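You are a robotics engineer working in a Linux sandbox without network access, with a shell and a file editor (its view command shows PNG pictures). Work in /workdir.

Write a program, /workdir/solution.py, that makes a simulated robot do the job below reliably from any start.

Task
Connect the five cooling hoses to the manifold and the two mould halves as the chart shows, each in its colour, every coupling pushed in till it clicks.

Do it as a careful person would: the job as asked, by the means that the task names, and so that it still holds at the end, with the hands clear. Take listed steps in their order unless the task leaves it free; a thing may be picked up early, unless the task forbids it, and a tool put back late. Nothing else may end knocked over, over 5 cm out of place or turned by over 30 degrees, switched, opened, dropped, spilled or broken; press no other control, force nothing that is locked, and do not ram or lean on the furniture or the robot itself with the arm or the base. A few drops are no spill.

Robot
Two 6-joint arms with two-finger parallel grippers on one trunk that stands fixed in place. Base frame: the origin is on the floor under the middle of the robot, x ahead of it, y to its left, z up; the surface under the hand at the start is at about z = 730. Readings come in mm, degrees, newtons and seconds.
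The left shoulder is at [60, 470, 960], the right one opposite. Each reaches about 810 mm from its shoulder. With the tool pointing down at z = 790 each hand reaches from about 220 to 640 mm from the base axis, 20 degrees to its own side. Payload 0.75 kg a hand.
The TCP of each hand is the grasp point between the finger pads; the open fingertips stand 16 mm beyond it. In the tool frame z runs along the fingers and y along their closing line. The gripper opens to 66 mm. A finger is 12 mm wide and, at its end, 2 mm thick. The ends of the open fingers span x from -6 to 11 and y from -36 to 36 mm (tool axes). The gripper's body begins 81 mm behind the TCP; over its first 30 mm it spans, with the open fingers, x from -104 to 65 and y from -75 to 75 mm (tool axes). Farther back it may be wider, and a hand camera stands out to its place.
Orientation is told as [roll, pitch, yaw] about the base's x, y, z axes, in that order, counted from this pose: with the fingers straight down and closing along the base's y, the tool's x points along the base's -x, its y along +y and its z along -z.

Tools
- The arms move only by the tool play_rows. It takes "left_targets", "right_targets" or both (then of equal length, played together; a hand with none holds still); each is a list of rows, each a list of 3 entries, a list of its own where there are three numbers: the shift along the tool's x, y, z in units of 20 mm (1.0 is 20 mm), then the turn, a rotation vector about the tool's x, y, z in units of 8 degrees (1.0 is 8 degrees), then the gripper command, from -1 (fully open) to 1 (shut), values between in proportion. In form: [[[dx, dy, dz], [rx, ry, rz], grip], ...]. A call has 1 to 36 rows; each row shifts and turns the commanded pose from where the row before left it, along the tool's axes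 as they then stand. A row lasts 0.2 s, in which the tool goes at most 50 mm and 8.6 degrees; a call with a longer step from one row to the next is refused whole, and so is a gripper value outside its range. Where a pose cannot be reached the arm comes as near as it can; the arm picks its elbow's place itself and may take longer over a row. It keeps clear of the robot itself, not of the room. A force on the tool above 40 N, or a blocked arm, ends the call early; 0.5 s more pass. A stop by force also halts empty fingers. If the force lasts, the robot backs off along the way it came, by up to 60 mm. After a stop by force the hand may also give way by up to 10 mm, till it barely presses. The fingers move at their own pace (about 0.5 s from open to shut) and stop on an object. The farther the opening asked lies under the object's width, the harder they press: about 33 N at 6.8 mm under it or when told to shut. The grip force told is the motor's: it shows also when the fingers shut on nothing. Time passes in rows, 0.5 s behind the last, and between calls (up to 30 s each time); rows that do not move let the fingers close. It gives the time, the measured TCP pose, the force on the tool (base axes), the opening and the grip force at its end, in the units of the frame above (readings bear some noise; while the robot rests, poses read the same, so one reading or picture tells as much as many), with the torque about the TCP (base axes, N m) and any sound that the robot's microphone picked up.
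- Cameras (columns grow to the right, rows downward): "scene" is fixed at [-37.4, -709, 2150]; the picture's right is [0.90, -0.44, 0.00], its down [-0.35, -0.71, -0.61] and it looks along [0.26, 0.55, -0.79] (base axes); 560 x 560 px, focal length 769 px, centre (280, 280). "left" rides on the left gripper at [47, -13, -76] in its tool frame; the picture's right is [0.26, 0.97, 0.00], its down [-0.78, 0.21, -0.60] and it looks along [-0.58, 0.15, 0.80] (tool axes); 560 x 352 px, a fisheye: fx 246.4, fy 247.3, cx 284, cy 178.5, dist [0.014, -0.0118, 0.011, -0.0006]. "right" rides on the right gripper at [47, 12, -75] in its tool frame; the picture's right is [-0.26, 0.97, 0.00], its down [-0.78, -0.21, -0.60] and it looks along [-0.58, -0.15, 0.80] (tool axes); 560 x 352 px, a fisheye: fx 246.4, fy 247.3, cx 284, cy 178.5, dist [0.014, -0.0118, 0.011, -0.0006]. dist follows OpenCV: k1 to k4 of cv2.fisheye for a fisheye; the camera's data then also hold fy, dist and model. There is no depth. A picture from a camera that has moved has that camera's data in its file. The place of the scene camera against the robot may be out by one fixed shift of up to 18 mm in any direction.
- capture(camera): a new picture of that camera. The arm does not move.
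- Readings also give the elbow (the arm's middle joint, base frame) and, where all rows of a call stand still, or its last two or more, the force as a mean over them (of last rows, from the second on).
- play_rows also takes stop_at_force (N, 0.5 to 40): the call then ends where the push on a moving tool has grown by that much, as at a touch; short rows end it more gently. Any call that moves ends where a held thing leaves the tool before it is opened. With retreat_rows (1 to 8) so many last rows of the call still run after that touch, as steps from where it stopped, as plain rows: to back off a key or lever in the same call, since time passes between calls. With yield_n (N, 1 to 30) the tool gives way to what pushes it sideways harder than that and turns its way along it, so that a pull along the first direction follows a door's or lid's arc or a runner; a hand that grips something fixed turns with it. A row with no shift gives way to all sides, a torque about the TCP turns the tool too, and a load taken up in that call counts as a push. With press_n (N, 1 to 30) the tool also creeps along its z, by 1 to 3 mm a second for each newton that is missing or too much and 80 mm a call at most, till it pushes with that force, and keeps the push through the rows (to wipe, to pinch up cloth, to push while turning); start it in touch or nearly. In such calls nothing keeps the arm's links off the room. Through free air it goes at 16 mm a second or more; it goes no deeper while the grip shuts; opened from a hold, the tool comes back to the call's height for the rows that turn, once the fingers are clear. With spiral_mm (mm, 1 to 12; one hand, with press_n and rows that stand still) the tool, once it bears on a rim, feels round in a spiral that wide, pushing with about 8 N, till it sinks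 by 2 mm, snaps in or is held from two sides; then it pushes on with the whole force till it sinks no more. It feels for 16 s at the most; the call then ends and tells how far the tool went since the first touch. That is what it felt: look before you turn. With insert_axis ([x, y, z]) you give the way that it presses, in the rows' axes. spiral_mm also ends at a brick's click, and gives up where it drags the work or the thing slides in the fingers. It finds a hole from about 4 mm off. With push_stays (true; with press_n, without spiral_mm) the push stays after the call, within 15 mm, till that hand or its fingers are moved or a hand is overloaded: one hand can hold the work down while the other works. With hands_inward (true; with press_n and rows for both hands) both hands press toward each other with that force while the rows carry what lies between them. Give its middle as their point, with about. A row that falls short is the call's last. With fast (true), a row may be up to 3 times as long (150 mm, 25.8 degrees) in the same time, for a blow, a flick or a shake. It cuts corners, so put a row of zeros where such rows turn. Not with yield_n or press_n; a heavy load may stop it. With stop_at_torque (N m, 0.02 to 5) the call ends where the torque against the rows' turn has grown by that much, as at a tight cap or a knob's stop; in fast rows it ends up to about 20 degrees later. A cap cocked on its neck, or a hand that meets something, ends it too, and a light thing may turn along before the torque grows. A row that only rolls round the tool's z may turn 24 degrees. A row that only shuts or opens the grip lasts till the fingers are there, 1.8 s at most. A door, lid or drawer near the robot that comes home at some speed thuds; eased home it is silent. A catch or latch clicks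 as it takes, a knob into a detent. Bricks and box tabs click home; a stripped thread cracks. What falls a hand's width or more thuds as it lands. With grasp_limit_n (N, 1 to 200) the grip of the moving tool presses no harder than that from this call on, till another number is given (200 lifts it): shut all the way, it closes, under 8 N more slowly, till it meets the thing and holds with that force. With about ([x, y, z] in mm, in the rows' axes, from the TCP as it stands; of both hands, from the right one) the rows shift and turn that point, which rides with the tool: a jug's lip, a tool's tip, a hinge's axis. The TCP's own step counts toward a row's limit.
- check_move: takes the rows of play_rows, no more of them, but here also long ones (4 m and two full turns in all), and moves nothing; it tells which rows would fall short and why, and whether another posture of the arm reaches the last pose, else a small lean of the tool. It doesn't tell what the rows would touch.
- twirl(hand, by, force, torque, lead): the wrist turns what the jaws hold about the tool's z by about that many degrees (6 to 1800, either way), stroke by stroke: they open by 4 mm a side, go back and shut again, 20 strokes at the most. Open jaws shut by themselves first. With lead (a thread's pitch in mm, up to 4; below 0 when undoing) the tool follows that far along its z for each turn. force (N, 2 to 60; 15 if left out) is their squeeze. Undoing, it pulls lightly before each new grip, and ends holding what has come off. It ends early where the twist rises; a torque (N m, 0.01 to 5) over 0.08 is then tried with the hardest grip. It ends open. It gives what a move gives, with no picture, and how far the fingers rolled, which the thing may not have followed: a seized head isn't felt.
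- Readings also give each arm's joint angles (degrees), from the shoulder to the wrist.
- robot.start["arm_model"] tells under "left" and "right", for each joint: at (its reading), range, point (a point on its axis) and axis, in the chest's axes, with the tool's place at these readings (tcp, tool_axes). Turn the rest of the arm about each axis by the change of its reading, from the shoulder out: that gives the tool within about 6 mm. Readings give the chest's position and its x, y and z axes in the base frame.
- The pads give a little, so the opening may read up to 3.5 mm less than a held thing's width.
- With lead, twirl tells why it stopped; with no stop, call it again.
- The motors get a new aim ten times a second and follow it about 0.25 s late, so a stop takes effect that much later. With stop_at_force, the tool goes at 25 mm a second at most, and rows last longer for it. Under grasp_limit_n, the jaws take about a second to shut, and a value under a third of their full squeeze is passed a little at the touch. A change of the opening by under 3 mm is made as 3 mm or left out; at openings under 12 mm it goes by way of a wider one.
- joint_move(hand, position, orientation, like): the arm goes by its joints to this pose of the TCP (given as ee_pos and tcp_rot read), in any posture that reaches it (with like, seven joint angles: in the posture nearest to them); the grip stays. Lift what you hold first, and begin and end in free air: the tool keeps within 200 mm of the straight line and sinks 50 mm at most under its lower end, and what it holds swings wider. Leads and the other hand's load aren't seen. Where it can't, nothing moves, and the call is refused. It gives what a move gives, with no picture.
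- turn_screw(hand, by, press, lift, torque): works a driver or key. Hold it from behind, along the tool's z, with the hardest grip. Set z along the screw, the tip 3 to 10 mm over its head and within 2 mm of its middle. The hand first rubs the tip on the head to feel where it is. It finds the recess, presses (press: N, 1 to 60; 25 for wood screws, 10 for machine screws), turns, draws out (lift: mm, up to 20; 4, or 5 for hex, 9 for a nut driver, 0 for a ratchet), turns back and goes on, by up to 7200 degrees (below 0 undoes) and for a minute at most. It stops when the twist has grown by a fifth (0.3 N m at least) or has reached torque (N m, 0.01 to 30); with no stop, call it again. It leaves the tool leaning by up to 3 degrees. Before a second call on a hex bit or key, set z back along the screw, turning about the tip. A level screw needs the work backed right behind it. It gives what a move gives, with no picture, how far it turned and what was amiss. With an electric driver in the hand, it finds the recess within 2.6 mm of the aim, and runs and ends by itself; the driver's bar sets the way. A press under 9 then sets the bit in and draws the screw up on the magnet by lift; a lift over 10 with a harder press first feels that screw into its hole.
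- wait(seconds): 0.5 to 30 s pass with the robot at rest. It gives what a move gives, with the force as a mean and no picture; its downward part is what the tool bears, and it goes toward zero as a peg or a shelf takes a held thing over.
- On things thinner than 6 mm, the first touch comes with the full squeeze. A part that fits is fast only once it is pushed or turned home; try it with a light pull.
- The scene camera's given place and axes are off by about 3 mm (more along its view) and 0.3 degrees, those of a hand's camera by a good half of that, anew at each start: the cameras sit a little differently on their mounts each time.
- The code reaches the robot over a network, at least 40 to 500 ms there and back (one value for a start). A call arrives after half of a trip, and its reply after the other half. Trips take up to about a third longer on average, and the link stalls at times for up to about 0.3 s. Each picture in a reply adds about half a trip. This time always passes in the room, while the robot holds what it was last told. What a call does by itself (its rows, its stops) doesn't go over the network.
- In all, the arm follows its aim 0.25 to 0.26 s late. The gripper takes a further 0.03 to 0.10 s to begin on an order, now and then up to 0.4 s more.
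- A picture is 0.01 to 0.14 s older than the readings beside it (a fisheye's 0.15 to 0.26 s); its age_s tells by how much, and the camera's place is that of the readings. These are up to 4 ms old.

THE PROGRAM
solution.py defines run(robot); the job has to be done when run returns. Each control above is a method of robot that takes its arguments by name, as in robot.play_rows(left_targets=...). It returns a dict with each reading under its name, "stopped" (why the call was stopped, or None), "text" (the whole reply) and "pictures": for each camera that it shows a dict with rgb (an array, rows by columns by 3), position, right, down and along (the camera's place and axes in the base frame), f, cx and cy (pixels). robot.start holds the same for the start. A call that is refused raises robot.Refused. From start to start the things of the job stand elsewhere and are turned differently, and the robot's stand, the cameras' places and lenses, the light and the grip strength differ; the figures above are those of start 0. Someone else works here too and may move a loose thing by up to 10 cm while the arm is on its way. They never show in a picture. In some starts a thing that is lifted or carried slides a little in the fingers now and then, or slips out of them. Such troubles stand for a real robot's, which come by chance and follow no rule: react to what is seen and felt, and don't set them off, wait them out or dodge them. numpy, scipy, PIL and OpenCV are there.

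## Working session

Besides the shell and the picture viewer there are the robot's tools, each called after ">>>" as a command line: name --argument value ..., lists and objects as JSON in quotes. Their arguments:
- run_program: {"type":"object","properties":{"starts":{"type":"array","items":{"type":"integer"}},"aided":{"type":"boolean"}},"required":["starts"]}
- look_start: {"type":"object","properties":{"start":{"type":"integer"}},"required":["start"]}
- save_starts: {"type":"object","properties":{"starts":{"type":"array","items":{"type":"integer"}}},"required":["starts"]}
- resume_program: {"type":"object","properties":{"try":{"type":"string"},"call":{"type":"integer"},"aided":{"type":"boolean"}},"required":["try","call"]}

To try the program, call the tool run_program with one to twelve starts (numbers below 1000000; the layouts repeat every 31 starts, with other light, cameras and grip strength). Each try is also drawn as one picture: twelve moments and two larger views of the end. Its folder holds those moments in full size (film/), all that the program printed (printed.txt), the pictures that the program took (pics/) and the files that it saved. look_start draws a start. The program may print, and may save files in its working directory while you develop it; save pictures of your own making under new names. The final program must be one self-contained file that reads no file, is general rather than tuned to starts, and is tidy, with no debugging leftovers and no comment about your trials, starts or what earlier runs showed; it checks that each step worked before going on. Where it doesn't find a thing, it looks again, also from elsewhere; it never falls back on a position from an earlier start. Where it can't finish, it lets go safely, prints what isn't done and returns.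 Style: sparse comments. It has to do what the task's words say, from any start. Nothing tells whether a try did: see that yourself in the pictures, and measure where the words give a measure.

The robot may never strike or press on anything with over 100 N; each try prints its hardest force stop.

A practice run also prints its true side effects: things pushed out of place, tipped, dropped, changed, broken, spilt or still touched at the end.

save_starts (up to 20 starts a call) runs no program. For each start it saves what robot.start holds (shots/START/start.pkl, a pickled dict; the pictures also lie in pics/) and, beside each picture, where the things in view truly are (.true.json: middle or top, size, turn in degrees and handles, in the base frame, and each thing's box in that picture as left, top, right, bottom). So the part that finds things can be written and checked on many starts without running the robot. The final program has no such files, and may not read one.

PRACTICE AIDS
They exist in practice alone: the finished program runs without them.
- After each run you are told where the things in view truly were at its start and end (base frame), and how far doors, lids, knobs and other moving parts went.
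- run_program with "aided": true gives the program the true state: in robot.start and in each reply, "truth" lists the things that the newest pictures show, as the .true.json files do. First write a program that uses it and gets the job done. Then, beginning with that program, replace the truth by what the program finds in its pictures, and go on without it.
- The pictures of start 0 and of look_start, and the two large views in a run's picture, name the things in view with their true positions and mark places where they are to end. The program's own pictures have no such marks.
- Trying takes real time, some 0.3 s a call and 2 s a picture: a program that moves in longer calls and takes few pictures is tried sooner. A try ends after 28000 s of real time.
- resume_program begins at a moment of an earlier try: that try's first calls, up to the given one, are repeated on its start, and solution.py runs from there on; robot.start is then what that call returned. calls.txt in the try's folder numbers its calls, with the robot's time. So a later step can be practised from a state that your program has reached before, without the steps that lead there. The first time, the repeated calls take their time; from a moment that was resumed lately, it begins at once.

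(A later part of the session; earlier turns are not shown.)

```bash
cd /workdir; cat src/x_old.py; cat mkres.py mont.py sh.sh
```

```text
# ---- experiment helpers
import pickle
np.set_printoptions(linewidth=200,suppress=True,precision=1)
OFF=np.array([0,44,146,190,234,278,368,412,456,500.]); NAMES='AB1234CDEF'
def rings(rgb):
    f=cv2.GaussianBlur(rgb.astype(np.float32),(0,0),.6); r,g,b=f[...,0],f[...,1],f[...,2]
    y=(np.minimum(r,g)-b)/(np.maximum(r,g)+25); out=[]
    m=(y>.2).astype(np.uint8)
    cs,h=cv2.findContours(m,cv2.RETR_CCOMP,cv2.CHAIN_APPROX_NONE)
    for c,hh in zip(cs,h[0] if h is not None else []):
        if hh[3]>=0 or len(c)<20: continue
        (cx,cy),(a,b_),ang=cv2.fitEllipse(c); A=cv2.contourArea(c)
        if a<3 or abs(A/(np.pi*a*b_/4)-1)>.06 or a/b_<.35: continue
        v=cv2.getRectSubPix(f,(1,1),(cx,cy))[0,0]
        M=np.zeros(m.shape,np.uint8); cv2.drawContours(M,[c],-1,1,-1)
        if v[0]>.75*np.percentile(r[M>0],70): continue
        out.append((cx,cy,a+1,b_+1))
    return np.array(out).reshape(-1,4)
def to_rpy(R): return Rotation.from_matrix(R@TOOL_DOWN).as_euler('xyz',degrees=True)
class X:
    def __init__(s,robot,S,state=None):
        s.r=robot; s.last=robot.start; s.log=[('start',{},robot.start,None)]; s.grip={'left':-1,'right':-1}; s.S=S
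        s.cmd={h:s.read(h) for h in s.grip}; s.out=open('out.txt','w')
        s.dq={h:np.zeros(6) for h in s.grip}; s.obs={h:[] for h in s.grip}
        if state: s.__dict__.update(state)
        else: s.kin={h:Chain(robot.start['arm_model'][h],np.array([0,0,960.])) for h in s.grip}
    def state(s): return {k:getattr(s,k) for k in ('kin','dq','obs','cmd','grip')}
    def pr(s,*a): print(*a,file=s.out,flush=True)
    def call(s,name,**k):
        o=getattr(s.r,name)(**k)
        if 'left_ee_pos' in o: s.last=o
        s.log.append((name,k,o,dict(cmd=dict(s.cmd),dq=dict(s.dq),grip=dict(s.grip))))
        return o
    def read(s,h): return np.array(s.last[h+'_ee_pos'],float),rpy(*s.last[h+'_tcp_rot'])
    def q(s,h): return s.kin[h].ik(*s.read(h),np.radians(np.array(s.last[h+'_joint angles'])[JOINTS]),3)[0]
    def pose(s,h): return s.kin[h].fk(s.q(h)+s.dq[h])
    def rows(s,p0,Ra,p1,Rb,g,step=30,astep=7):
        w=rotvec(Ra.T@Rb); n=max(1,int(np.ceil(max(norm(p1-p0)/step,np.degrees(norm(w))/astep))))
        out=[];R=Ra
        for i in range(n):
            out.append([(R.T@(p1-p0)/n/20).tolist(),(np.degrees(w)/n/8).tolist(),g]); R=R@rot(w/n)
        return out
    def raw(s,h,p,R,step=30,astep=7,hold=1,tag='',**k):
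        p0,Ra=s.cmd[h]; s.cmd[h]=(p,R)
        rows=s.rows(p0,Ra,p,R,s.grip[h],step,astep)+[[[0,0,0],[0,0,0],s.grip[h]]]*hold
        for i in range(0,len(rows),36): o=s.call('play_rows',**{h+'_targets':rows[i:i+36]},**k)
        s.show(h,tag); return o
    def move(s,h,p,R,fix=0,**k):
        p=np.array(p,float); K=s.kin[h]; q=s.q(h); p0,Ra=s.pose(h); w=rotvec(Ra.T@R)
        for t in (.25,.5,.75,1): q,e=K.ik(p0+(p-p0)*t,Ra@rot(w*t),q)
        if e>1: s.pr('IK miss',e)
        qt=q-s.dq[h]; qc=qt.copy()
        o=s.raw(h,*K.fk(qc),tag='move %s %s'%(p,to_rpy(R)),**k)
        for i in range(fix):
            e=qt-s.q(h); qc=qc+e; o=s.raw(h,*K.fk(qc),tag='  fix e=%s'%np.round(np.degrees(e)*10))
        return o
    def rel(s,h,d,**k): return s.raw(h,s.cmd[h][0]+d,s.cmd[h][1],tag='rel %s'%np.array(d),**k)
    def jaws(s,h,w,**k):
        s.grip[h]=float(np.clip(1-w/33,-1,1))
        o=s.call('play_rows',**{h+'_targets':[[[0,0,0],[0,0,0],s.grip[h]]]},**k); s.show(h,'jaws %s'%w); return o
    def show(s,h,tag=''):
        o=s.last; p,R=s.pose(h)
        s.pr(len(s.log)-1,tag,'->',h[0],p,to_rpy(R),'lag',s.cmd[h][0]-s.read(h)[0],'F',o[h+'_contact_force'],'w',o[h+'_gripper_width'],o[h+'_finger_force'],o['stopped'] or '',{k:v for k,v in o.items() if not k.startswith(('left','right','chest')) and k not in('stopped','text','clock','truth','pictures','arm_model')} or '')
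    def cap(s,c):
        o=s.call('capture',camera=c); s.truth=o.get('truth'); return o
    def place(s,h,v,q,dq):
        K=s.kin[h]; a,A=K.fk(q); b,B=K.fk(q+dq); D=B@A.T; v.p=b+D@(v.told[0]-a); v.R=D@v.told[1]
    def calib(s,h):
        v=View(h,s.cap(h)['pictures'][h]); s.obs[h].append((v,s.q(h),rings(v.rgb)[:,:2]))
        v.rgb=None
    def solve(s,h):
        from scipy.optimize import least_squares
        sg=np.radians([1,1,1,2.5,2.5,4]); rng=np.random.default_rng(0)
        def err(dq):
            out=[]
            for v,q,r in s.obs[h]:
                s.place(h,v,q,dq); d=v.project(s.S)[None]-r[:,None]; out+=list(d[np.arange(len(r)),norm(d).argmin(1)])
            q=s.obs[h][0][1]; K=s.kin[h]
            return np.r_[np.ravel(out),dq/sg,(K.fk(q+dq)[0]-K.fk(q)[0])/4]
        best=min((least_squares(err,rng.normal(0,1,6)*sg*.3*(i>0),loss='cauchy',f_scale=2,x_scale=sg) for i in range(6)),key=lambda r:r.cost)
        s.dq[h]=best.x; s.pr('calib',h,np.degrees(best.x),'n',len(best.fun)//2,'mad',np.median(np.abs(best.fun)))
    def survey(s):
        y0=s.S[0,1]; x0=s.S[0,0]
        s.move('right',[280,-330,980],rpy(0,0,0))
        for p,a in (((-110,-80,900),(0,-5,0)),((-70,-130,850),(-10,-30,0)),((-130,-230,870),(-15,-25,-25)),((-60,-260,850),(-20,-25,0)),((-110,-30,860),(0,-20,-40))):
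            s.move('left',[x0+p[0],y0+p[1],p[2]],rpy(*a)); s.calib('left')
        s.solve('left'); s.move('left',[280,430,980],rpy(0,0,0))
        for p,a in (((-130,-500,900),(10,-5,0)),((-70,-450,850),(20,-30,0)),((-130,-380,870),(25,-25,25)),((-70,-400,850),(25,-25,0)),((-110,-540,860),(0,-20,40))):
            s.move('right',[x0+p[0],y0+p[1],p[2]],rpy(*a)); s.calib('right')
        s.solve('right'); s.move('right',[280,-330,980],rpy(0,0,0))
    def couplings(s,colour=''):
        out=[]
        for t in s.truth:
            if t['name'].endswith('coupling') and t['name'].startswith(colour):
                out.append((np.array(t['centre']),t['yaw'],t['tilt']))
        return out
    def save(s): pickle.dump(s.log,open('log.pkl','wb'))
def grasp_R(yaw,pitch,roll=0):
    return rot(UP*np.radians(yaw))@rot([np.radians(roll),0,0])@rpy(0,-pitch,0)
def row(x0,y0): return np.c_[np.full(10,x0),y0-OFF,np.full(10,775.)]
STIFF=np.array([100,250,230,40,130,35.])
def comp(K,q,f):
    p,R,A,P=K.frames(q); return (cross(A,p+R[:,2]*12-P)/1000)@f/STIFF
import sys,pickle,numpy as np
run,call=sys.argv[1],int(sys.argv[2])
L=pickle.load(open(run+'/log.pkl','rb')); st=L[call][3]
am=pickle.load(open(sys.argv[3]+'/log.pkl','rb'))[0][2]['arm_model'] if len(sys.argv)>3 else L[0][2]['arm_model']
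print('AM=',repr(am))
print("STATE=dict(kin={h:Chain(AM[h],np.array([0,0,960.])) for h in AM},dq={h:np.array(v) for h,v in %r.items()},cmd={h:(np.array(a),np.array(b)) for h,(a,b) in %r.items()},grip=%r)"%({h:v.tolist() for h,v in st['dq'].items()},{h:(a.tolist(),b.tolist()) for h,(a,b) in st['cmd'].items()},st['grip']))
import sys, cv2, numpy as np
def mont(ims, cols, out, labels=None):
    h=max(i.shape[0] for i in ims); w=max(i.shape[1] for i in ims)
    rows=(len(ims)+cols-1)//cols
    M=np.zeros((rows*h,cols*w,3),np.uint8)
    for k,i in enumerate(ims):
        i=i.copy()
        if labels: cv2.putText(i,str(labels[k]),(4,18),0,0.6,(255,0,255),2)
        M[(k//cols)*h:(k//cols)*h+i.shape[0],(k%cols)*w:(k%cols)*w+i.shape[1]]=i
    cv2.imwrite(out,M)
if __name__=='__main__':
    out=sys.argv[1]; cols=int(sys.argv[2]); sc=float(sys.argv[3])
    ims=[cv2.resize(cv2.imread(f),None,fx=sc,fy=sc,interpolation=cv2.INTER_CUBIC if sc>1 else cv2.INTER_AREA) for f in sys.argv[4:]]
    mont(ims,cols,out,[f.split('/')[-1][:-4] for f in sys.argv[4:]])
d=$(ls -d runs/* | tail -1)
grep -v -E '^(left|right|chest|clock)' $d/out.txt | sed "s/'stops so far': '[^']*'//" | cut -c1-240; python3 -c "
import cv2,numpy as np,glob
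from mont import mont
F=sorted(glob.glob('$d/pics/*left.png'))[-6:]
mont([cv2.resize(cv2.imread(f)[70:260,210:360],None,fx=2,fy=2,interpolation=cv2.INTER_CUBIC) for f in F]+[cv2.resize(cv2.imread(sorted(glob.glob('$d/pics/*scene.png'))[-1])[280:440,140:265],None,fx=2.3,fy=2.3)],7,'v/a.png')"
```

View /workdir/start0/pics/000_scene.png

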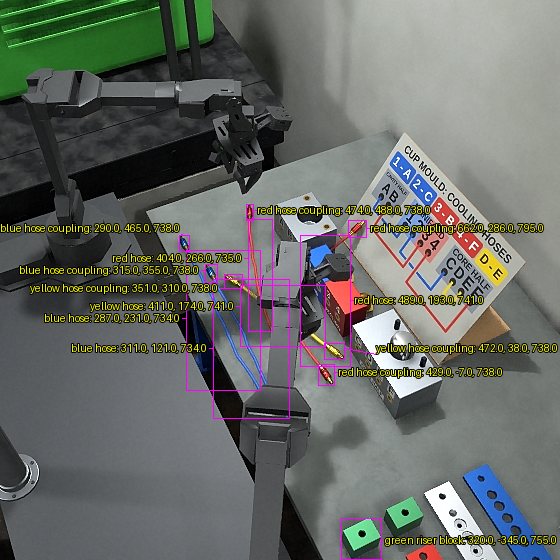

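View /workdir/v/sc0.png

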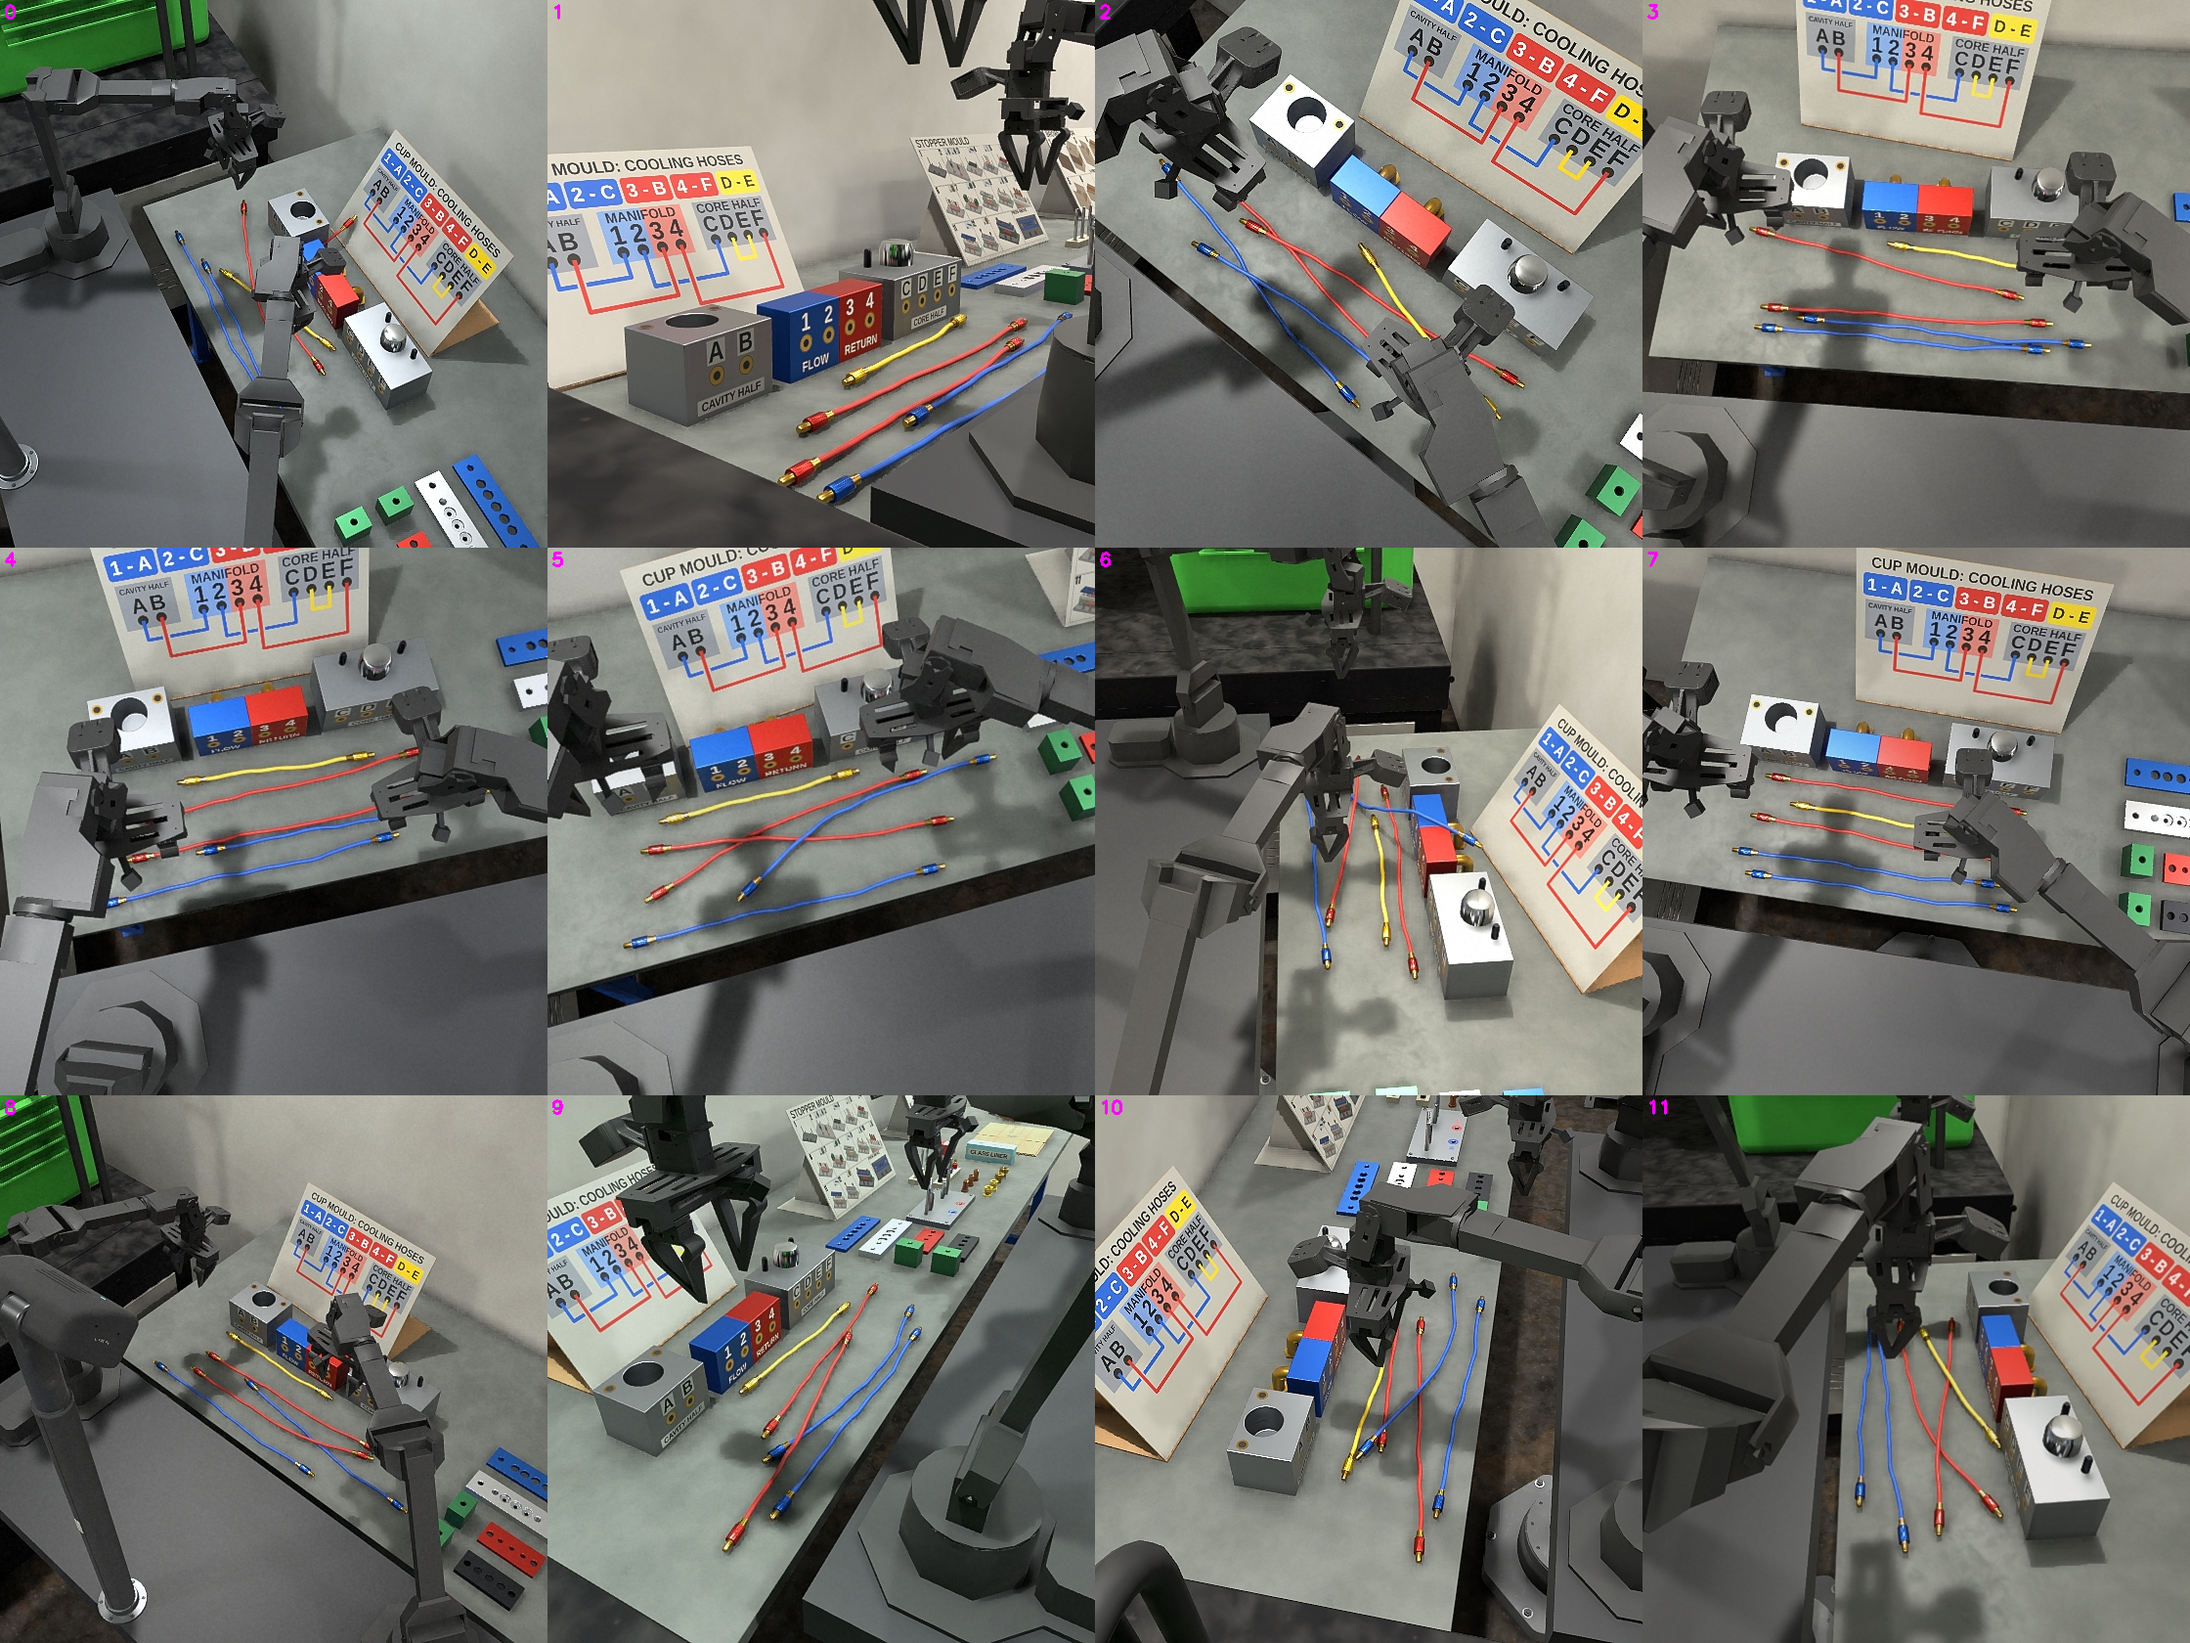

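```bash
cd /workdir; cat src/e3.py src/e4.py src/e5.py; ls runs/004_start3/pics | head -80; cat runs/008_start1/out.txt | cut -c1-220
```

```text
def run(robot):
    x=X(robot,row(509,424)); h='left'
    try:
        x.survey()
        c=np.array([403,385,738.]); yaw=89; a=heading(np.radians(yaw)); pitch=25
        R=grasp_R(yaw,pitch); g=c-2*a-R[:,2]*7
        x.jaws(h,36)
        x.move(h,g+[0,0,70],R); x.cap(h)
        x.move(h,g+[0,0,25],R,fix=2); x.cap(h)
        x.move(h,g+[0,0,6],R,fix=1); x.cap(h)
        for i in range(6): x.rel(h,[0,0,-2.5])
        x.cap(h); x.jaws(h,0); x.cap(h)
        x.move(h,g+[0,0,60],R); x.cap(h); x.cap('scene'); x.pr(x.couplings('red'))
        R=grasp_R(0,pitch); S=x.S[1]
        x.move(h,S+[-70,0,50],R,step=15,astep=5); x.cap(h); x.cap('scene'); x.pr(x.couplings('red'))
        x.move(h,S+[-40,0,40],R); x.cap(h)
        x.move(h,S+[-60,0,6],R,fix=2); x.cap(h)
        x.move(h,S+[-40,0,6],R,fix=2); x.cap(h); x.cap('scene'); x.pr(x.couplings('red'))
    finally: x.save()
def run(robot):
    x=X(robot,row(509,424),STATE); h='left'; K=x.kin[h]
    def tr(): x.cap(h); x.pr('   ',[c for c in x.couplings('red') if c[0][2]>745])
    try:
        x.rel(h,[-10,0,0]); x.rel(h,[0,1,9]); x.rel(h,[5,0,0]); x.rel(h,[5,0,0]); tr()
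        for i in range(4): x.rel(h,[2,0,0])
        tr()
        for i in range(4): x.rel(h,[2,0,0.5])
        tr()
        for i in range(12):
            q=x.q(h); d=comp(K,q,np.array([2.5,0,0])); a,A=K.fk(q); b,B=K.fk(q+d)
            o=x.raw(h,x.cmd[h][0]+b-a,B@A.T@x.cmd[h][1],tag='push %s'%(b-a))
            if i%4==3: tr()
        x.pr(x.last['text']); x.cap('scene')
    finally: x.save()
def run(robot):
    x=X(robot,row(509,424)); h='left'
    try:
        x.survey()
        x.move('right',[330,-60,930],rpy(50,0,0)@rot([0,0,np.radians(-90)]))
        x.move(h,[340,200,880],rpy(0,0,90)); x.cap('right'); x.cap('scene')
        x.jaws(h,16); x.cap('right'); x.cap('scene')
        x.move(h,[340,200,880],rpy(0,0,0)); x.cap('right'); x.cap('scene')
        x.move(h,[340,200,880],rpy(0,0,-90)); x.cap('right'); x.cap('scene')
        x.move('right',[280,-330,980],rpy(0,0,0))
        x.jaws(h,66)
        for p,a in (([380,400,1000],(0,10,0)),([400,250,1000],(0,0,0)),([300,400,950],(0,25,0)),([330,200,950],(-10,25,0))):
            x.move(h,p,rpy(*a)); x.cap(h)
        x.move(h,[200,480,1080],rpy(0,0,0)); x.cap('scene')
    finally: x.save()
000_left.json
000_left.png
000_right.json
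000_right.png
000_scene.json
000_scene.png
003_left.json
003_left.png
006_left.json
006_left.png
008_left.json
008_left.png
010_left.json
010_left.png
013_left.json
013_left.png
015_left.json
015_left.png
017_left.json
017_left.png
020_left.json
020_left.png
022_left.json
022_left.png
025_left.json
025_left.png
027_left.json
027_left.png
029_left.json
029_left.png
032_left.json
032_left.png
034_left.json
034_left.png
036_left.json
036_left.png
039_left.json
039_left.png
041_left.json
041_left.png
043_left.json
043_left.png
046_left.json
046_left.png
048_left.json
048_left.png
050_left.json
050_left.png
053_left.json
053_left.png
055_left.json
055_left.png
057_left.json
057_left.png
060_left.json
060_left.png
062_left.json
062_left.png
066_right.json
066_right.png
068_right.json
068_right.png
070_right.json
070_right.png
073_right.json
073_right.png
075_right.json
075_right.png
077_right.json
077_right.png
080_right.json
080_right.png
082_right.json
082_right.png
084_right.json
084_right.png
087_right.json
087_right.png
089_right.json
089_right.png
1 rel [-10   0   0] -> l [462.3 381.5 776. ] [ -0.3 -24.7   0.9] lag [  2.3   2.2 -11.7] F [4.2, -1.1, -5.3] w 14.3 33.2  {'stops so far': '1, the hardest at 48 N'}
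2 rel [0 1 9] -> l [461.9 381.3 783.9] [ -0.3 -24.6   0.6] lag [  2.6   3.4 -10.7] F [4.5, -2.3, -5.1] w 14.3 32.6  {'stops so far': '1, the hardest at 48 N'}
3 rel [5 0 0] -> l [462.  380.7 784.4] [ -0.2 -24.2   0.4] lag [  7.5   3.9 -11.2] F [-3.1, 0.3, -2.2] w 14.3 33.5  {'stops so far': '1, the hardest at 48 N'}
4 rel [5 0 0] -> l [468.8 379.6 788.6] [ -0.4 -24.8   0.3] lag [  5.7   5.  -15.4] F [-4.3, 0.8, -0.5] w 14.3 32.6  {'stops so far': '1, the hardest at 48 N'}
    [(array([478., 380., 775.]), 94.0, 89)]
6 rel [2 0 0] -> l [471.4 379.5 789.2] [ -0.4 -24.9   0.3] lag [  5.1   5.1 -16. ] F [-4.6, -0.1, 1.9] w 14.3 33.5  {'stops so far': '1, the hardest at 48 N'}
7 rel [2 0 0] -> l [473.1 380.3 789.2] [ -0.4 -24.8   0.3] lag [  5.4   4.3 -16. ] F [-5.6, -0.1, 1.4] w 14.3 32.7  {'stops so far': '1, the hardest at 48 N'}
8 rel [2 0 0] -> l [474.8 379.7 788.8] [ -0.4 -24.8   0.3] lag [  5.7   4.9 -15.5] F [-4.4, -0.3, 0.2] w 14.3 33.1  {'stops so far': '1, the hardest at 48 N'}
9 rel [2 0 0] -> l [475.1 379.5 788.5] [ -0.3 -24.6   0.3] lag [  7.4   5.1 -15.2] F [-9.4, -0.1, 3.2] w 14.3 33.3  {'stops so far': '1, the hardest at 48 N'}
    [(array([484., 380., 775.]), 95.0, 89)]
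11 rel [2.  0.  0.5] -> l [476.7 378.4 788.9] [ -0.3 -24.5  -0.1] lag [  7.8   6.2 -15.1] F [-9.8, -0.9, 4.1] w 14.3 33.5  {'stops so far': '1, the hardest at 48 N'}
12 rel [2.  0.  0.5] -> l [478.1 378.5 789.2] [ -0.3 -24.4  -0.1] lag [  8.4   6.1 -14.9] F [-10.3, 0.0, 4.6] w 14.3 32.7  {'stops so far': '1, the hardest at 48 N'}
13 rel [2.  0.  0.5] -> l [478.4 378.1 789.2] [ -0.2 -24.3  -0.1] lag [ 10.1   6.4 -14.4] F [-11.8, 1.1, 5.5] w 14.3 33.4  {'stops so far': '1, the hardest at 48 N'}
14 rel [2.  0.  0.5] -> l [479.2 378.3 789.2] [ -0.1 -24.1  -0.1] lag [ 11.3   6.2 -13.9] F [-13.3, 1.1, 5.5] w 14.3 32.9  {'stops so far': '1, the hardest at 48 N'}
    [(array([487., 378., 776.]), 96.0, 88)]
16 push [2.8 0.1 2.1] -> l [481.8 378.3 789.3] [ -0.1 -24.5  -0.5] lag [ 11.5   6.4 -11.8] F [-8.0, -1.0, 1.3] w 14.3 32.9  {'stops so far': '1, the hardest at 48 N'}
17 push [2.8 0.1 2.2] -> l [482.5 378.  789.1] [ -0.2 -24.4  -0.4] lag [13.6  6.7 -9.5] F [-7.0, -2.0, 0.7] w 14.3 33.2  {'stops so far': '1, the hardest at 48 N'}
18 push [2.8 0.1 2.2] -> l [482.8 378.2 789. ] [  0.  -24.5  -0.6] lag [16.2  6.7 -7.2] F [-11.7, 0.8, 0.9] w 14.3 32.6  {'stops so far': '1, the hardest at 48 N'}
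19 push [2.8 0.1 2.2] -> l [483.  378.2 789.1] [ -0.1 -24.5  -0.5] lag [18.8  6.9 -5.2] F [-14.3, 1.0, 0.7] w 14.3 32.9  {'stops so far': '1, the hardest at 48 N'}
    [(array([491., 378., 776.]), 94.0, 89)]
21 push [2.8 0.1 2.2] -> l [483.5 378.2 789.1] [  0.  -24.6  -0.5] lag [21.1  7.  -3. ] F [-17.3, 1.0, 0.9] w 14.3 32.5  {'stops so far': '1, the hardest at 48 N'}
22 push [2.8 0.1 2.2] -> l [483.8 378.2 789.1] [  0.  -24.6  -0.5] lag [23.6  7.1 -0.8] F [-17.9, -0.2, 0.1] w 14.3 33.6  {'stops so far': '1, the hardest at 48 N'}
23 push [2.8 0.1 2.2] -> l [484.4 378.5 789.3] [  0.  -24.6  -0.6] lag [25.8  6.9  1.1] F [-16.4, -1.0, 0.2] w 14.3 32.9  {'stops so far': '1, the hardest at 48 N'}
24 push [2.8 0.1 2.2] -> l [484.6 378.5 789.4] [ -0.2 -24.5  -0.6] lag [28.4  7.1  3.2] F [-25.4, 2.4, -1.0] w 14.3 33.2  {'stops so far': '1, the hardest at 48 N'}
    [(array([493., 378., 776.]), 95.0, 88)]
26 push [2.8 0.1 2.2] -> l [486.5 377.9 789.5] [ -0.2 -24.8  -0.3] lag [29.4  7.8  5.3] F [-18.8, 0.3, -4.7] w 14.3 33.3  {'stops so far': '1, the hardest at 48 N'}
27 push [2.8 0.1 2.2] -> l [488.7 378.1 790.1] [ -0.4 -24.9  -0.2] lag [30.1  7.7  6.8] F [-21.6, 0.8, -5.3] w 14.3 33.1  {'heard': 'snap', 'stops so far': '1, the hardest at 48 N'}
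28 push [2.8 0.2 2.2] -> l [488.9 378.  789.8] [  0.  -25.1  -0.4] lag [32.6  8.   9.3] F [-24.1, -0.1, -0.3] w 14.3 33.0  {'stops so far': '1, the hardest at 48 N'}
29 push [2.8 0.1 2.2] -> l [489.  378.  789.8] [  0.  -25.1  -0.5] lag [35.3  8.1 11.5] F [-26.2, -0.3, -1.9] w 14.3 32.8  {'stops so far': '1, the hardest at 48 N'}
    [(array([497., 378., 776.]), 99.0, 87)]
clock: 118.0
left_ee_pos: [490.0, 375.5, 787.8]
left_tcp_rot: [1.3, -25.1, -3.4]
left_contact_force: [-26.2, -0.3, -1.9]
left_ft_torque: [0.15, 0.36, 0.13]
left_gripper_width: 14.3
left_finger_force: 32.8
left_joint angles: [15.3, 24.4, 0.0, 118.8, -27.0, 14.0, 37.1]
left_elbow: [232.0, 423.0, 1208.9]
right_ee_pos: [274.2, -329.0, 977.1]
right_tcp_rot: [1.9, 1.5, -4.0]
right_contact_force: [-0.5, 0.1, -0.5]
right_ft_torque: [0.0, -0.01, 0.0]
right_gripper_width: 66.0
right_finger_force: 0.0
right_joint angles: [31.5, -16.9, 0.0, 123.9, 2.6, 73.2, 34.7]
right_elbow: [34.1, -486.0, 1264.2]
left joints allow a turn about the tool's z of: [210.0, -140.0]
chest position: [-0.3, -0.1, 960.1]
chest axes: [[1.0, 0.0, 0.0005], [0.0, 1.0, 0.0], [-0.0005, 0.0, 1.0]]
stops so far: 1, the hardest at 48 N
```

```bash
cd /workdir; cat src/e2.py | head -60; F=$(ls runs/004_start3/pics/*left.png | head -20); python3 mont.py v/a.png 4 0.9 $F; ls runs/009_start4/pics runs/006_start1/pics | grep png
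```

```text
def run(robot):
    x=X(robot); rng=np.random.default_rng(1)
    try:
        x.move('right',[280,-330,980],rpy(0,0,0))
        for h,sg in(('left',1),('right',-1)):
            n=0
            while n<26:
                p=np.array([rng.uniform(300,450),rng.uniform(50,400) if sg>0 else rng.uniform(-150,120),rng.uniform(850,960)])
                R=rpy(rng.uniform(-10,10)-sg*rng.uniform(0,25),rng.uniform(-30,15),rng.uniform(-20,20)-sg*rng.choice([0,0,30,60]))
                q,e=x.kin[h].ik(p,R,jq(x.last,h))
                if e>1 or q[2]<np.radians(15) or q[1]>np.radians(64) or abs(q[4])<.3: continue
                n+=1
                x.move(h,p,R); x.cap(h)
            x.move(h,[280,sg*400,980],rpy(0,0,0))
        x.cap('scene')
    finally: x.save()
000_left.png
000_right.png
000_scene.png
004_left.png
006_left.png
009_left.png
011_left.png
014_left.png
018_right.png
020_right.png
023_right.png
025_right.png
028_right.png
033_left.png
038_left.png
042_left.png
050_left.png
052_left.png
055_left.png
056_scene.png
058_left.png
060_scene.png
062_left.png
067_left.png
072_left.png
073_scene.png
000_left.png
000_right.png
000_scene.png
004_left.png
006_left.png
008_left.png
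011_left.png
013_left.png
017_right.png
019_right.png
022_right.png
024_right.png
026_right.png
032_right.png
033_scene.png
035_right.png
036_scene.png
038_right.png
039_scene.png
041_right.png
042_scene.png
047_left.png
050_left.png
052_left.png
054_left.png
057_scene.png
```

View /workdir/v/a.png

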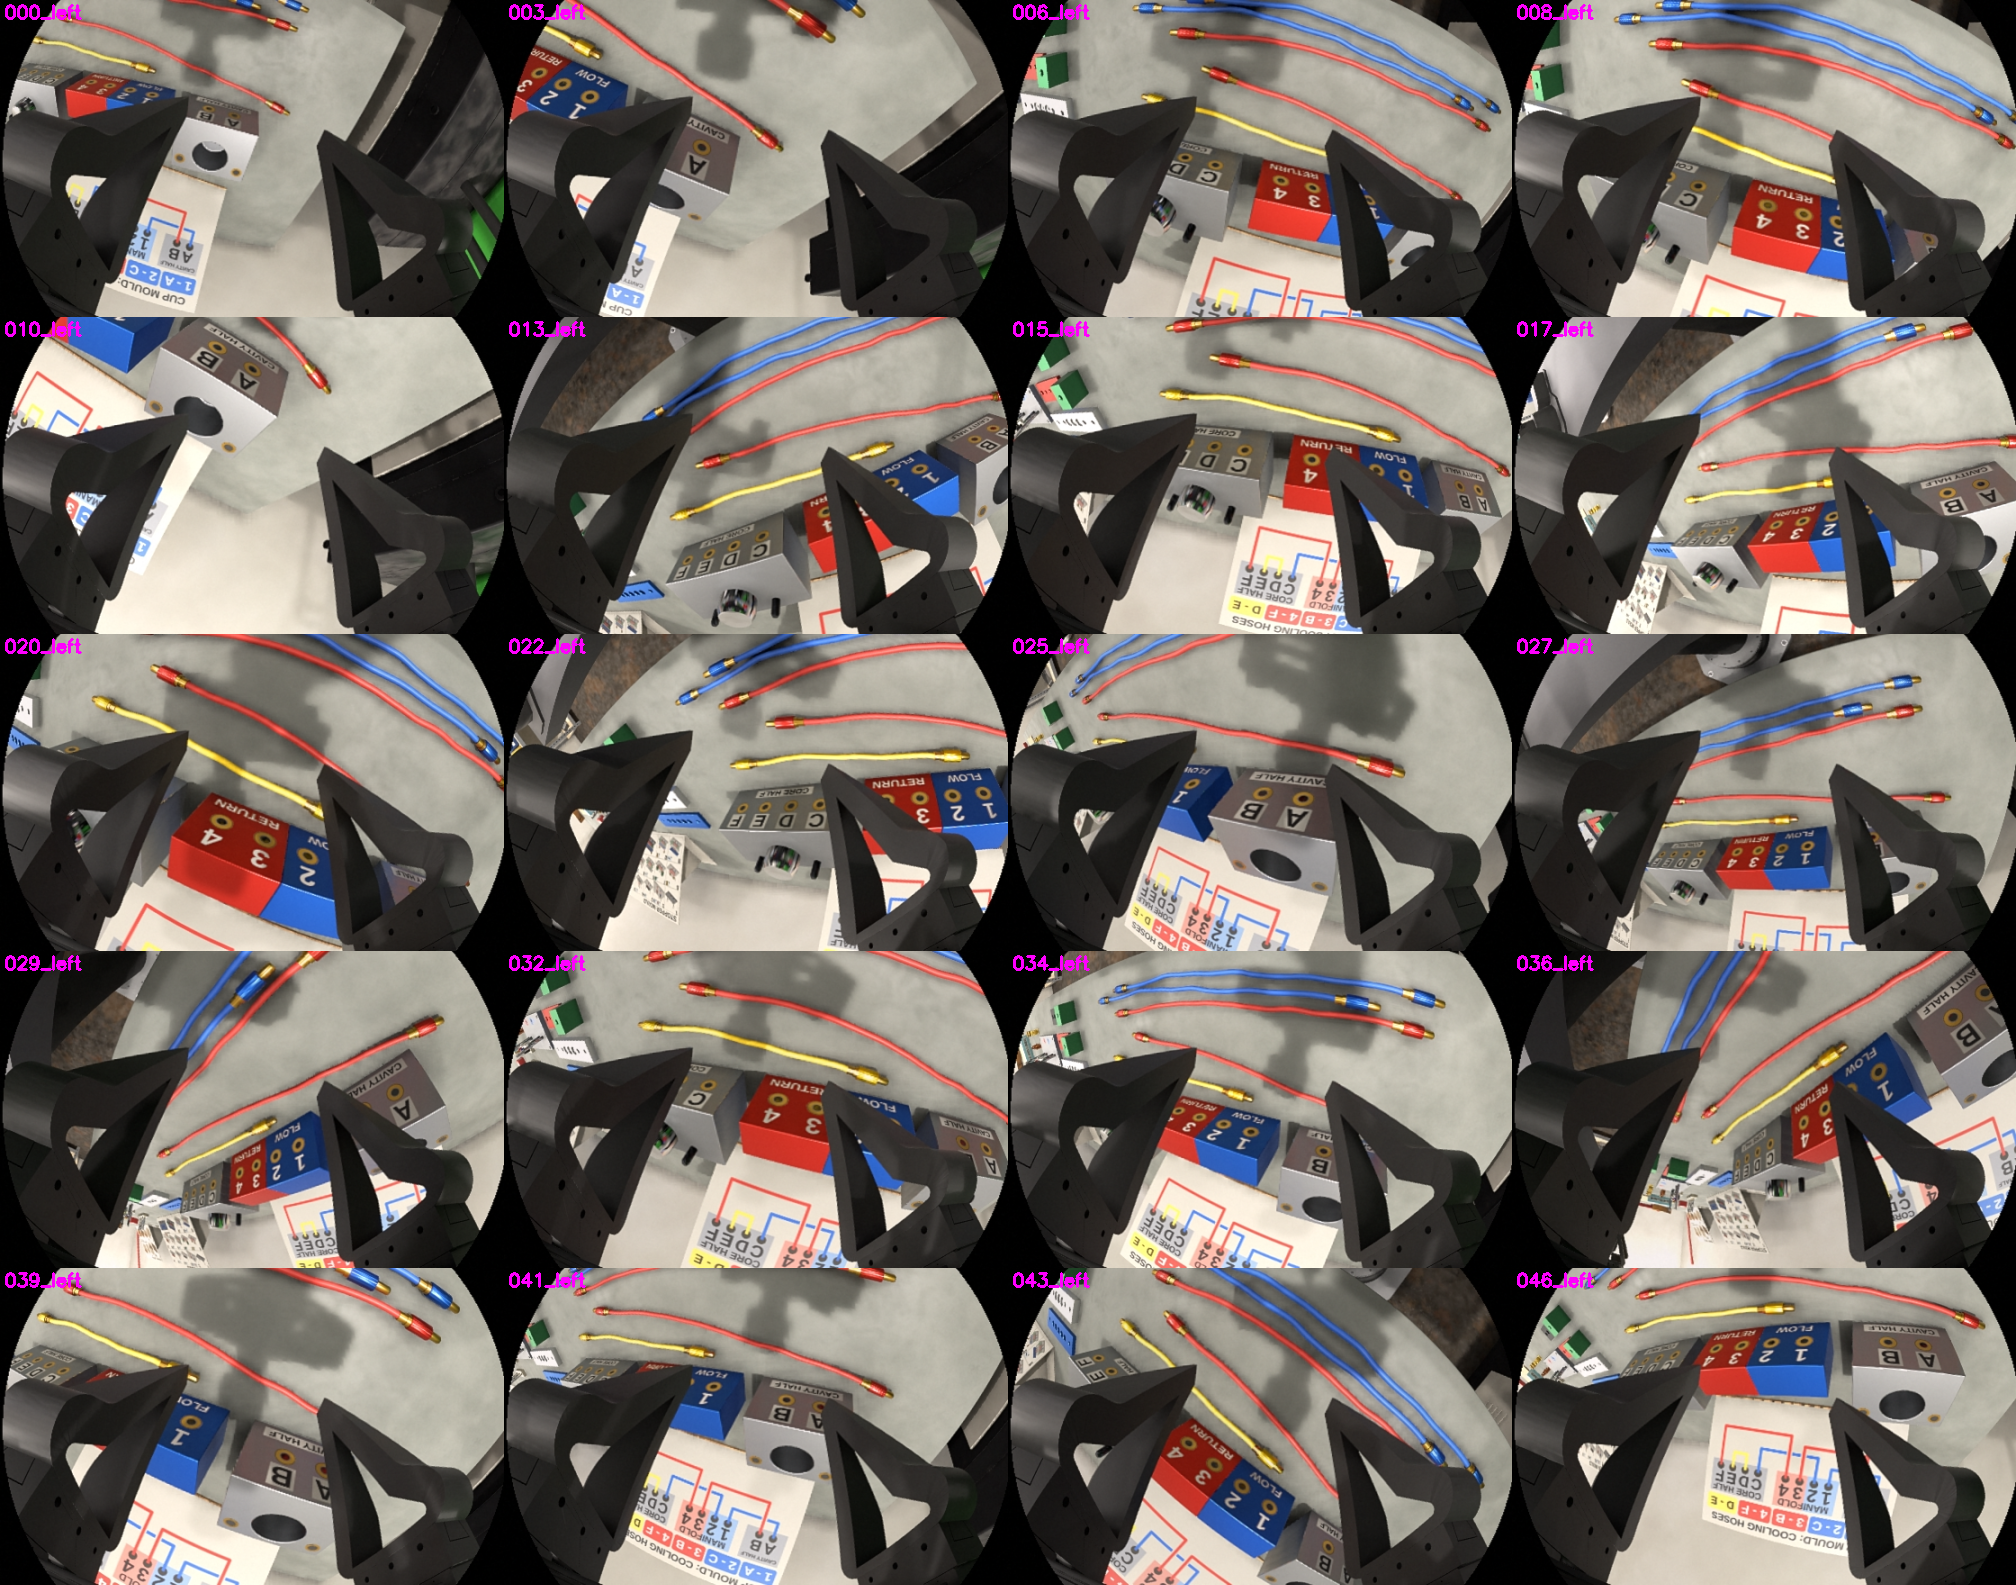

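```bash
cd /workdir; cat st8.py; python3 -c "
import pickle,numpy as np
np.set_printoptions(precision=2,suppress=True)
for s in (1,9,26,3,10):
    d=pickle.load(open(f'shots/{s}/start.pkl','rb')); c=d['pictures']['scene']; print(s,c['position'],c['along'],c['right'],c['f'])
print(d['arm_model']['left'])
"; python3 mont.py v/a.png 2 1.6 runs/006_start1/pics/033_left.png runs/006_start1/pics/050_left.png runs/006_start1/pics/052_left.png runs/006_start1/pics/067_left.png
```

```text
exec(open('src/a_geo.py').read()); import pickle,sys
from mont import mont
L=pickle.load(open(sys.argv[1]+'/log.pkl','rb')); K={h:Chain(L[0][2]['arm_model'][h],np.array([0,0,960.])) for h in SIDES}
def tp(o,h,dq):
    q=K[h].ik(np.array(o[h+'_ee_pos']),rpy(*o[h+'_tcp_rot']),np.radians(np.array(o[h+'_joint angles'])[JOINTS]),3)[0]
    return K[h].fk(q),K[h].fk(q+dq[h])
def rect(v,o,a,b,ra,rb,s=3,g=10):
    A,B=np.meshgrid(np.arange(ra[0],ra[1],1/s),np.arange(rb[0],rb[1],1/s)); uv=v.project(o+A[...,None]*a+B[...,None]*b).astype(np.float32)
    im=cv2.remap(v.rgb[...,::-1].copy(),uv[...,0],uv[...,1],cv2.INTER_CUBIC); im=(255*(im/255)**.6).astype(np.uint8); ov=im.copy()
    for t in range(-(-ra[0]//g)*g,ra[1],g):
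        cv2.line(ov,((t-ra[0])*s,0),((t-ra[0])*s,2000),(0,255,0) if t%50 else (0,0,255),1)
        if t%50==0: cv2.putText(im,str(t),((t-ra[0])*s,12),0,.45,(255,0,255),1)
    for t in range(-(-rb[0]//g)*g,rb[1],g):
        cv2.line(ov,(0,(t-rb[0])*s),(4000,(t-rb[0])*s),(0,255,0) if t%50 else (0,0,255),1)
        if t%50==0: cv2.putText(im,str(t),(0,(t-rb[0])*s),0,.45,(255,0,255),1)
    return cv2.addWeighted(im,.75,ov,.25,0)
V=[]
for n,k,o,c in L[24:]:
    if n!='capture': last=o; continue
    h=k['camera']; v=View(h,o['pictures'][h])
    if h!='scene':
        (a,A),(b,B)=tp(last,h,c['dq']); D=B@A.T; v.p=b+D@(v.p-a); v.R=D@v.R
    V.append((v,tp(last,'left',c['dq'])[1]))
if __name__=='__main__':
    ims=[]
    for i in (0,2,4,6):
        v,(p,R)=V[i]; ims.append(rect(v,p,R[:,0] if i!=4 else R[:,1],R[:,2],(-120,100) if i!=4 else (-110,110),(-200,30),s=2))
    for i in (1,3,5,7):
        v,(p,R)=V[i]; ims.append(rect(v,p,R[:,1] if i==5 else R[:,0],R[:,2],(-120,100) if i!=5 else (-110,110),(-200,30),s=2))
    mont(ims,4,'v/a.png')
1 [ -42.8  935.3 1053.8] [ 0.62 -0.75 -0.22] [-0.77 -0.64  0.  ] 756.1
9 [  34.   845.9 1326. ] [ 0.37 -0.69 -0.61] [-0.88 -0.47  0.  ] 559.9
26 [ 110.2 -673.  1078.9] [ 0.35  0.9  -0.27] [ 0.93 -0.36  0.  ] 696.5
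3 [ 106.4  128.6 1722.6] [ 0.3   0.02 -0.95] [ 0.07 -1.    0.  ] 584.0
10 [ 305.4 1036.7 1714.1] [ 0.14 -0.67 -0.72] [-0.98 -0.2   0.  ] 769.3
{'at': [18.39, 8.36, 0.0, 85.85, -0.07, 87.07, 18.25], 'range': [[-175.0, 175.0], [-104.0, 70.0], [0.0, 0.0], [2.0, 178.0], [-175.0, 175.0], [-105.0, 126.0], [-175.0, 175.0]], 'point': [[60.0, 470.0, -48.0], [60.0, 470.0, 0.0], [60.0, 470.0, 0.0], [157.3, 437.6, 288.1], [346.6, 374.7, 273.4], [441.2, 343.3, 266.1], [439.0, 344.1, 161.4]], 'axis': [[0.0, 0.0, -1.0], [0.3154, 0.9489, 0.0], [0.0, 0.0, 0.0], [0.3154, 0.9489, 0.0], [-0.9464, 0.3146, 0.0736], [0.3155, 0.9489, 0.0012], [0.0209, -0.0082, 0.9997]], 'slides': [False, False, False, False, False, False, False], 'tcp': [437.1, 344.9, 66.4], 'tool_axes': [[-0.9998, 0.0017, 0.0201], [0.0018, 1.0, 0.0081], [-0.0201, 0.0082, -0.9998]]}
```

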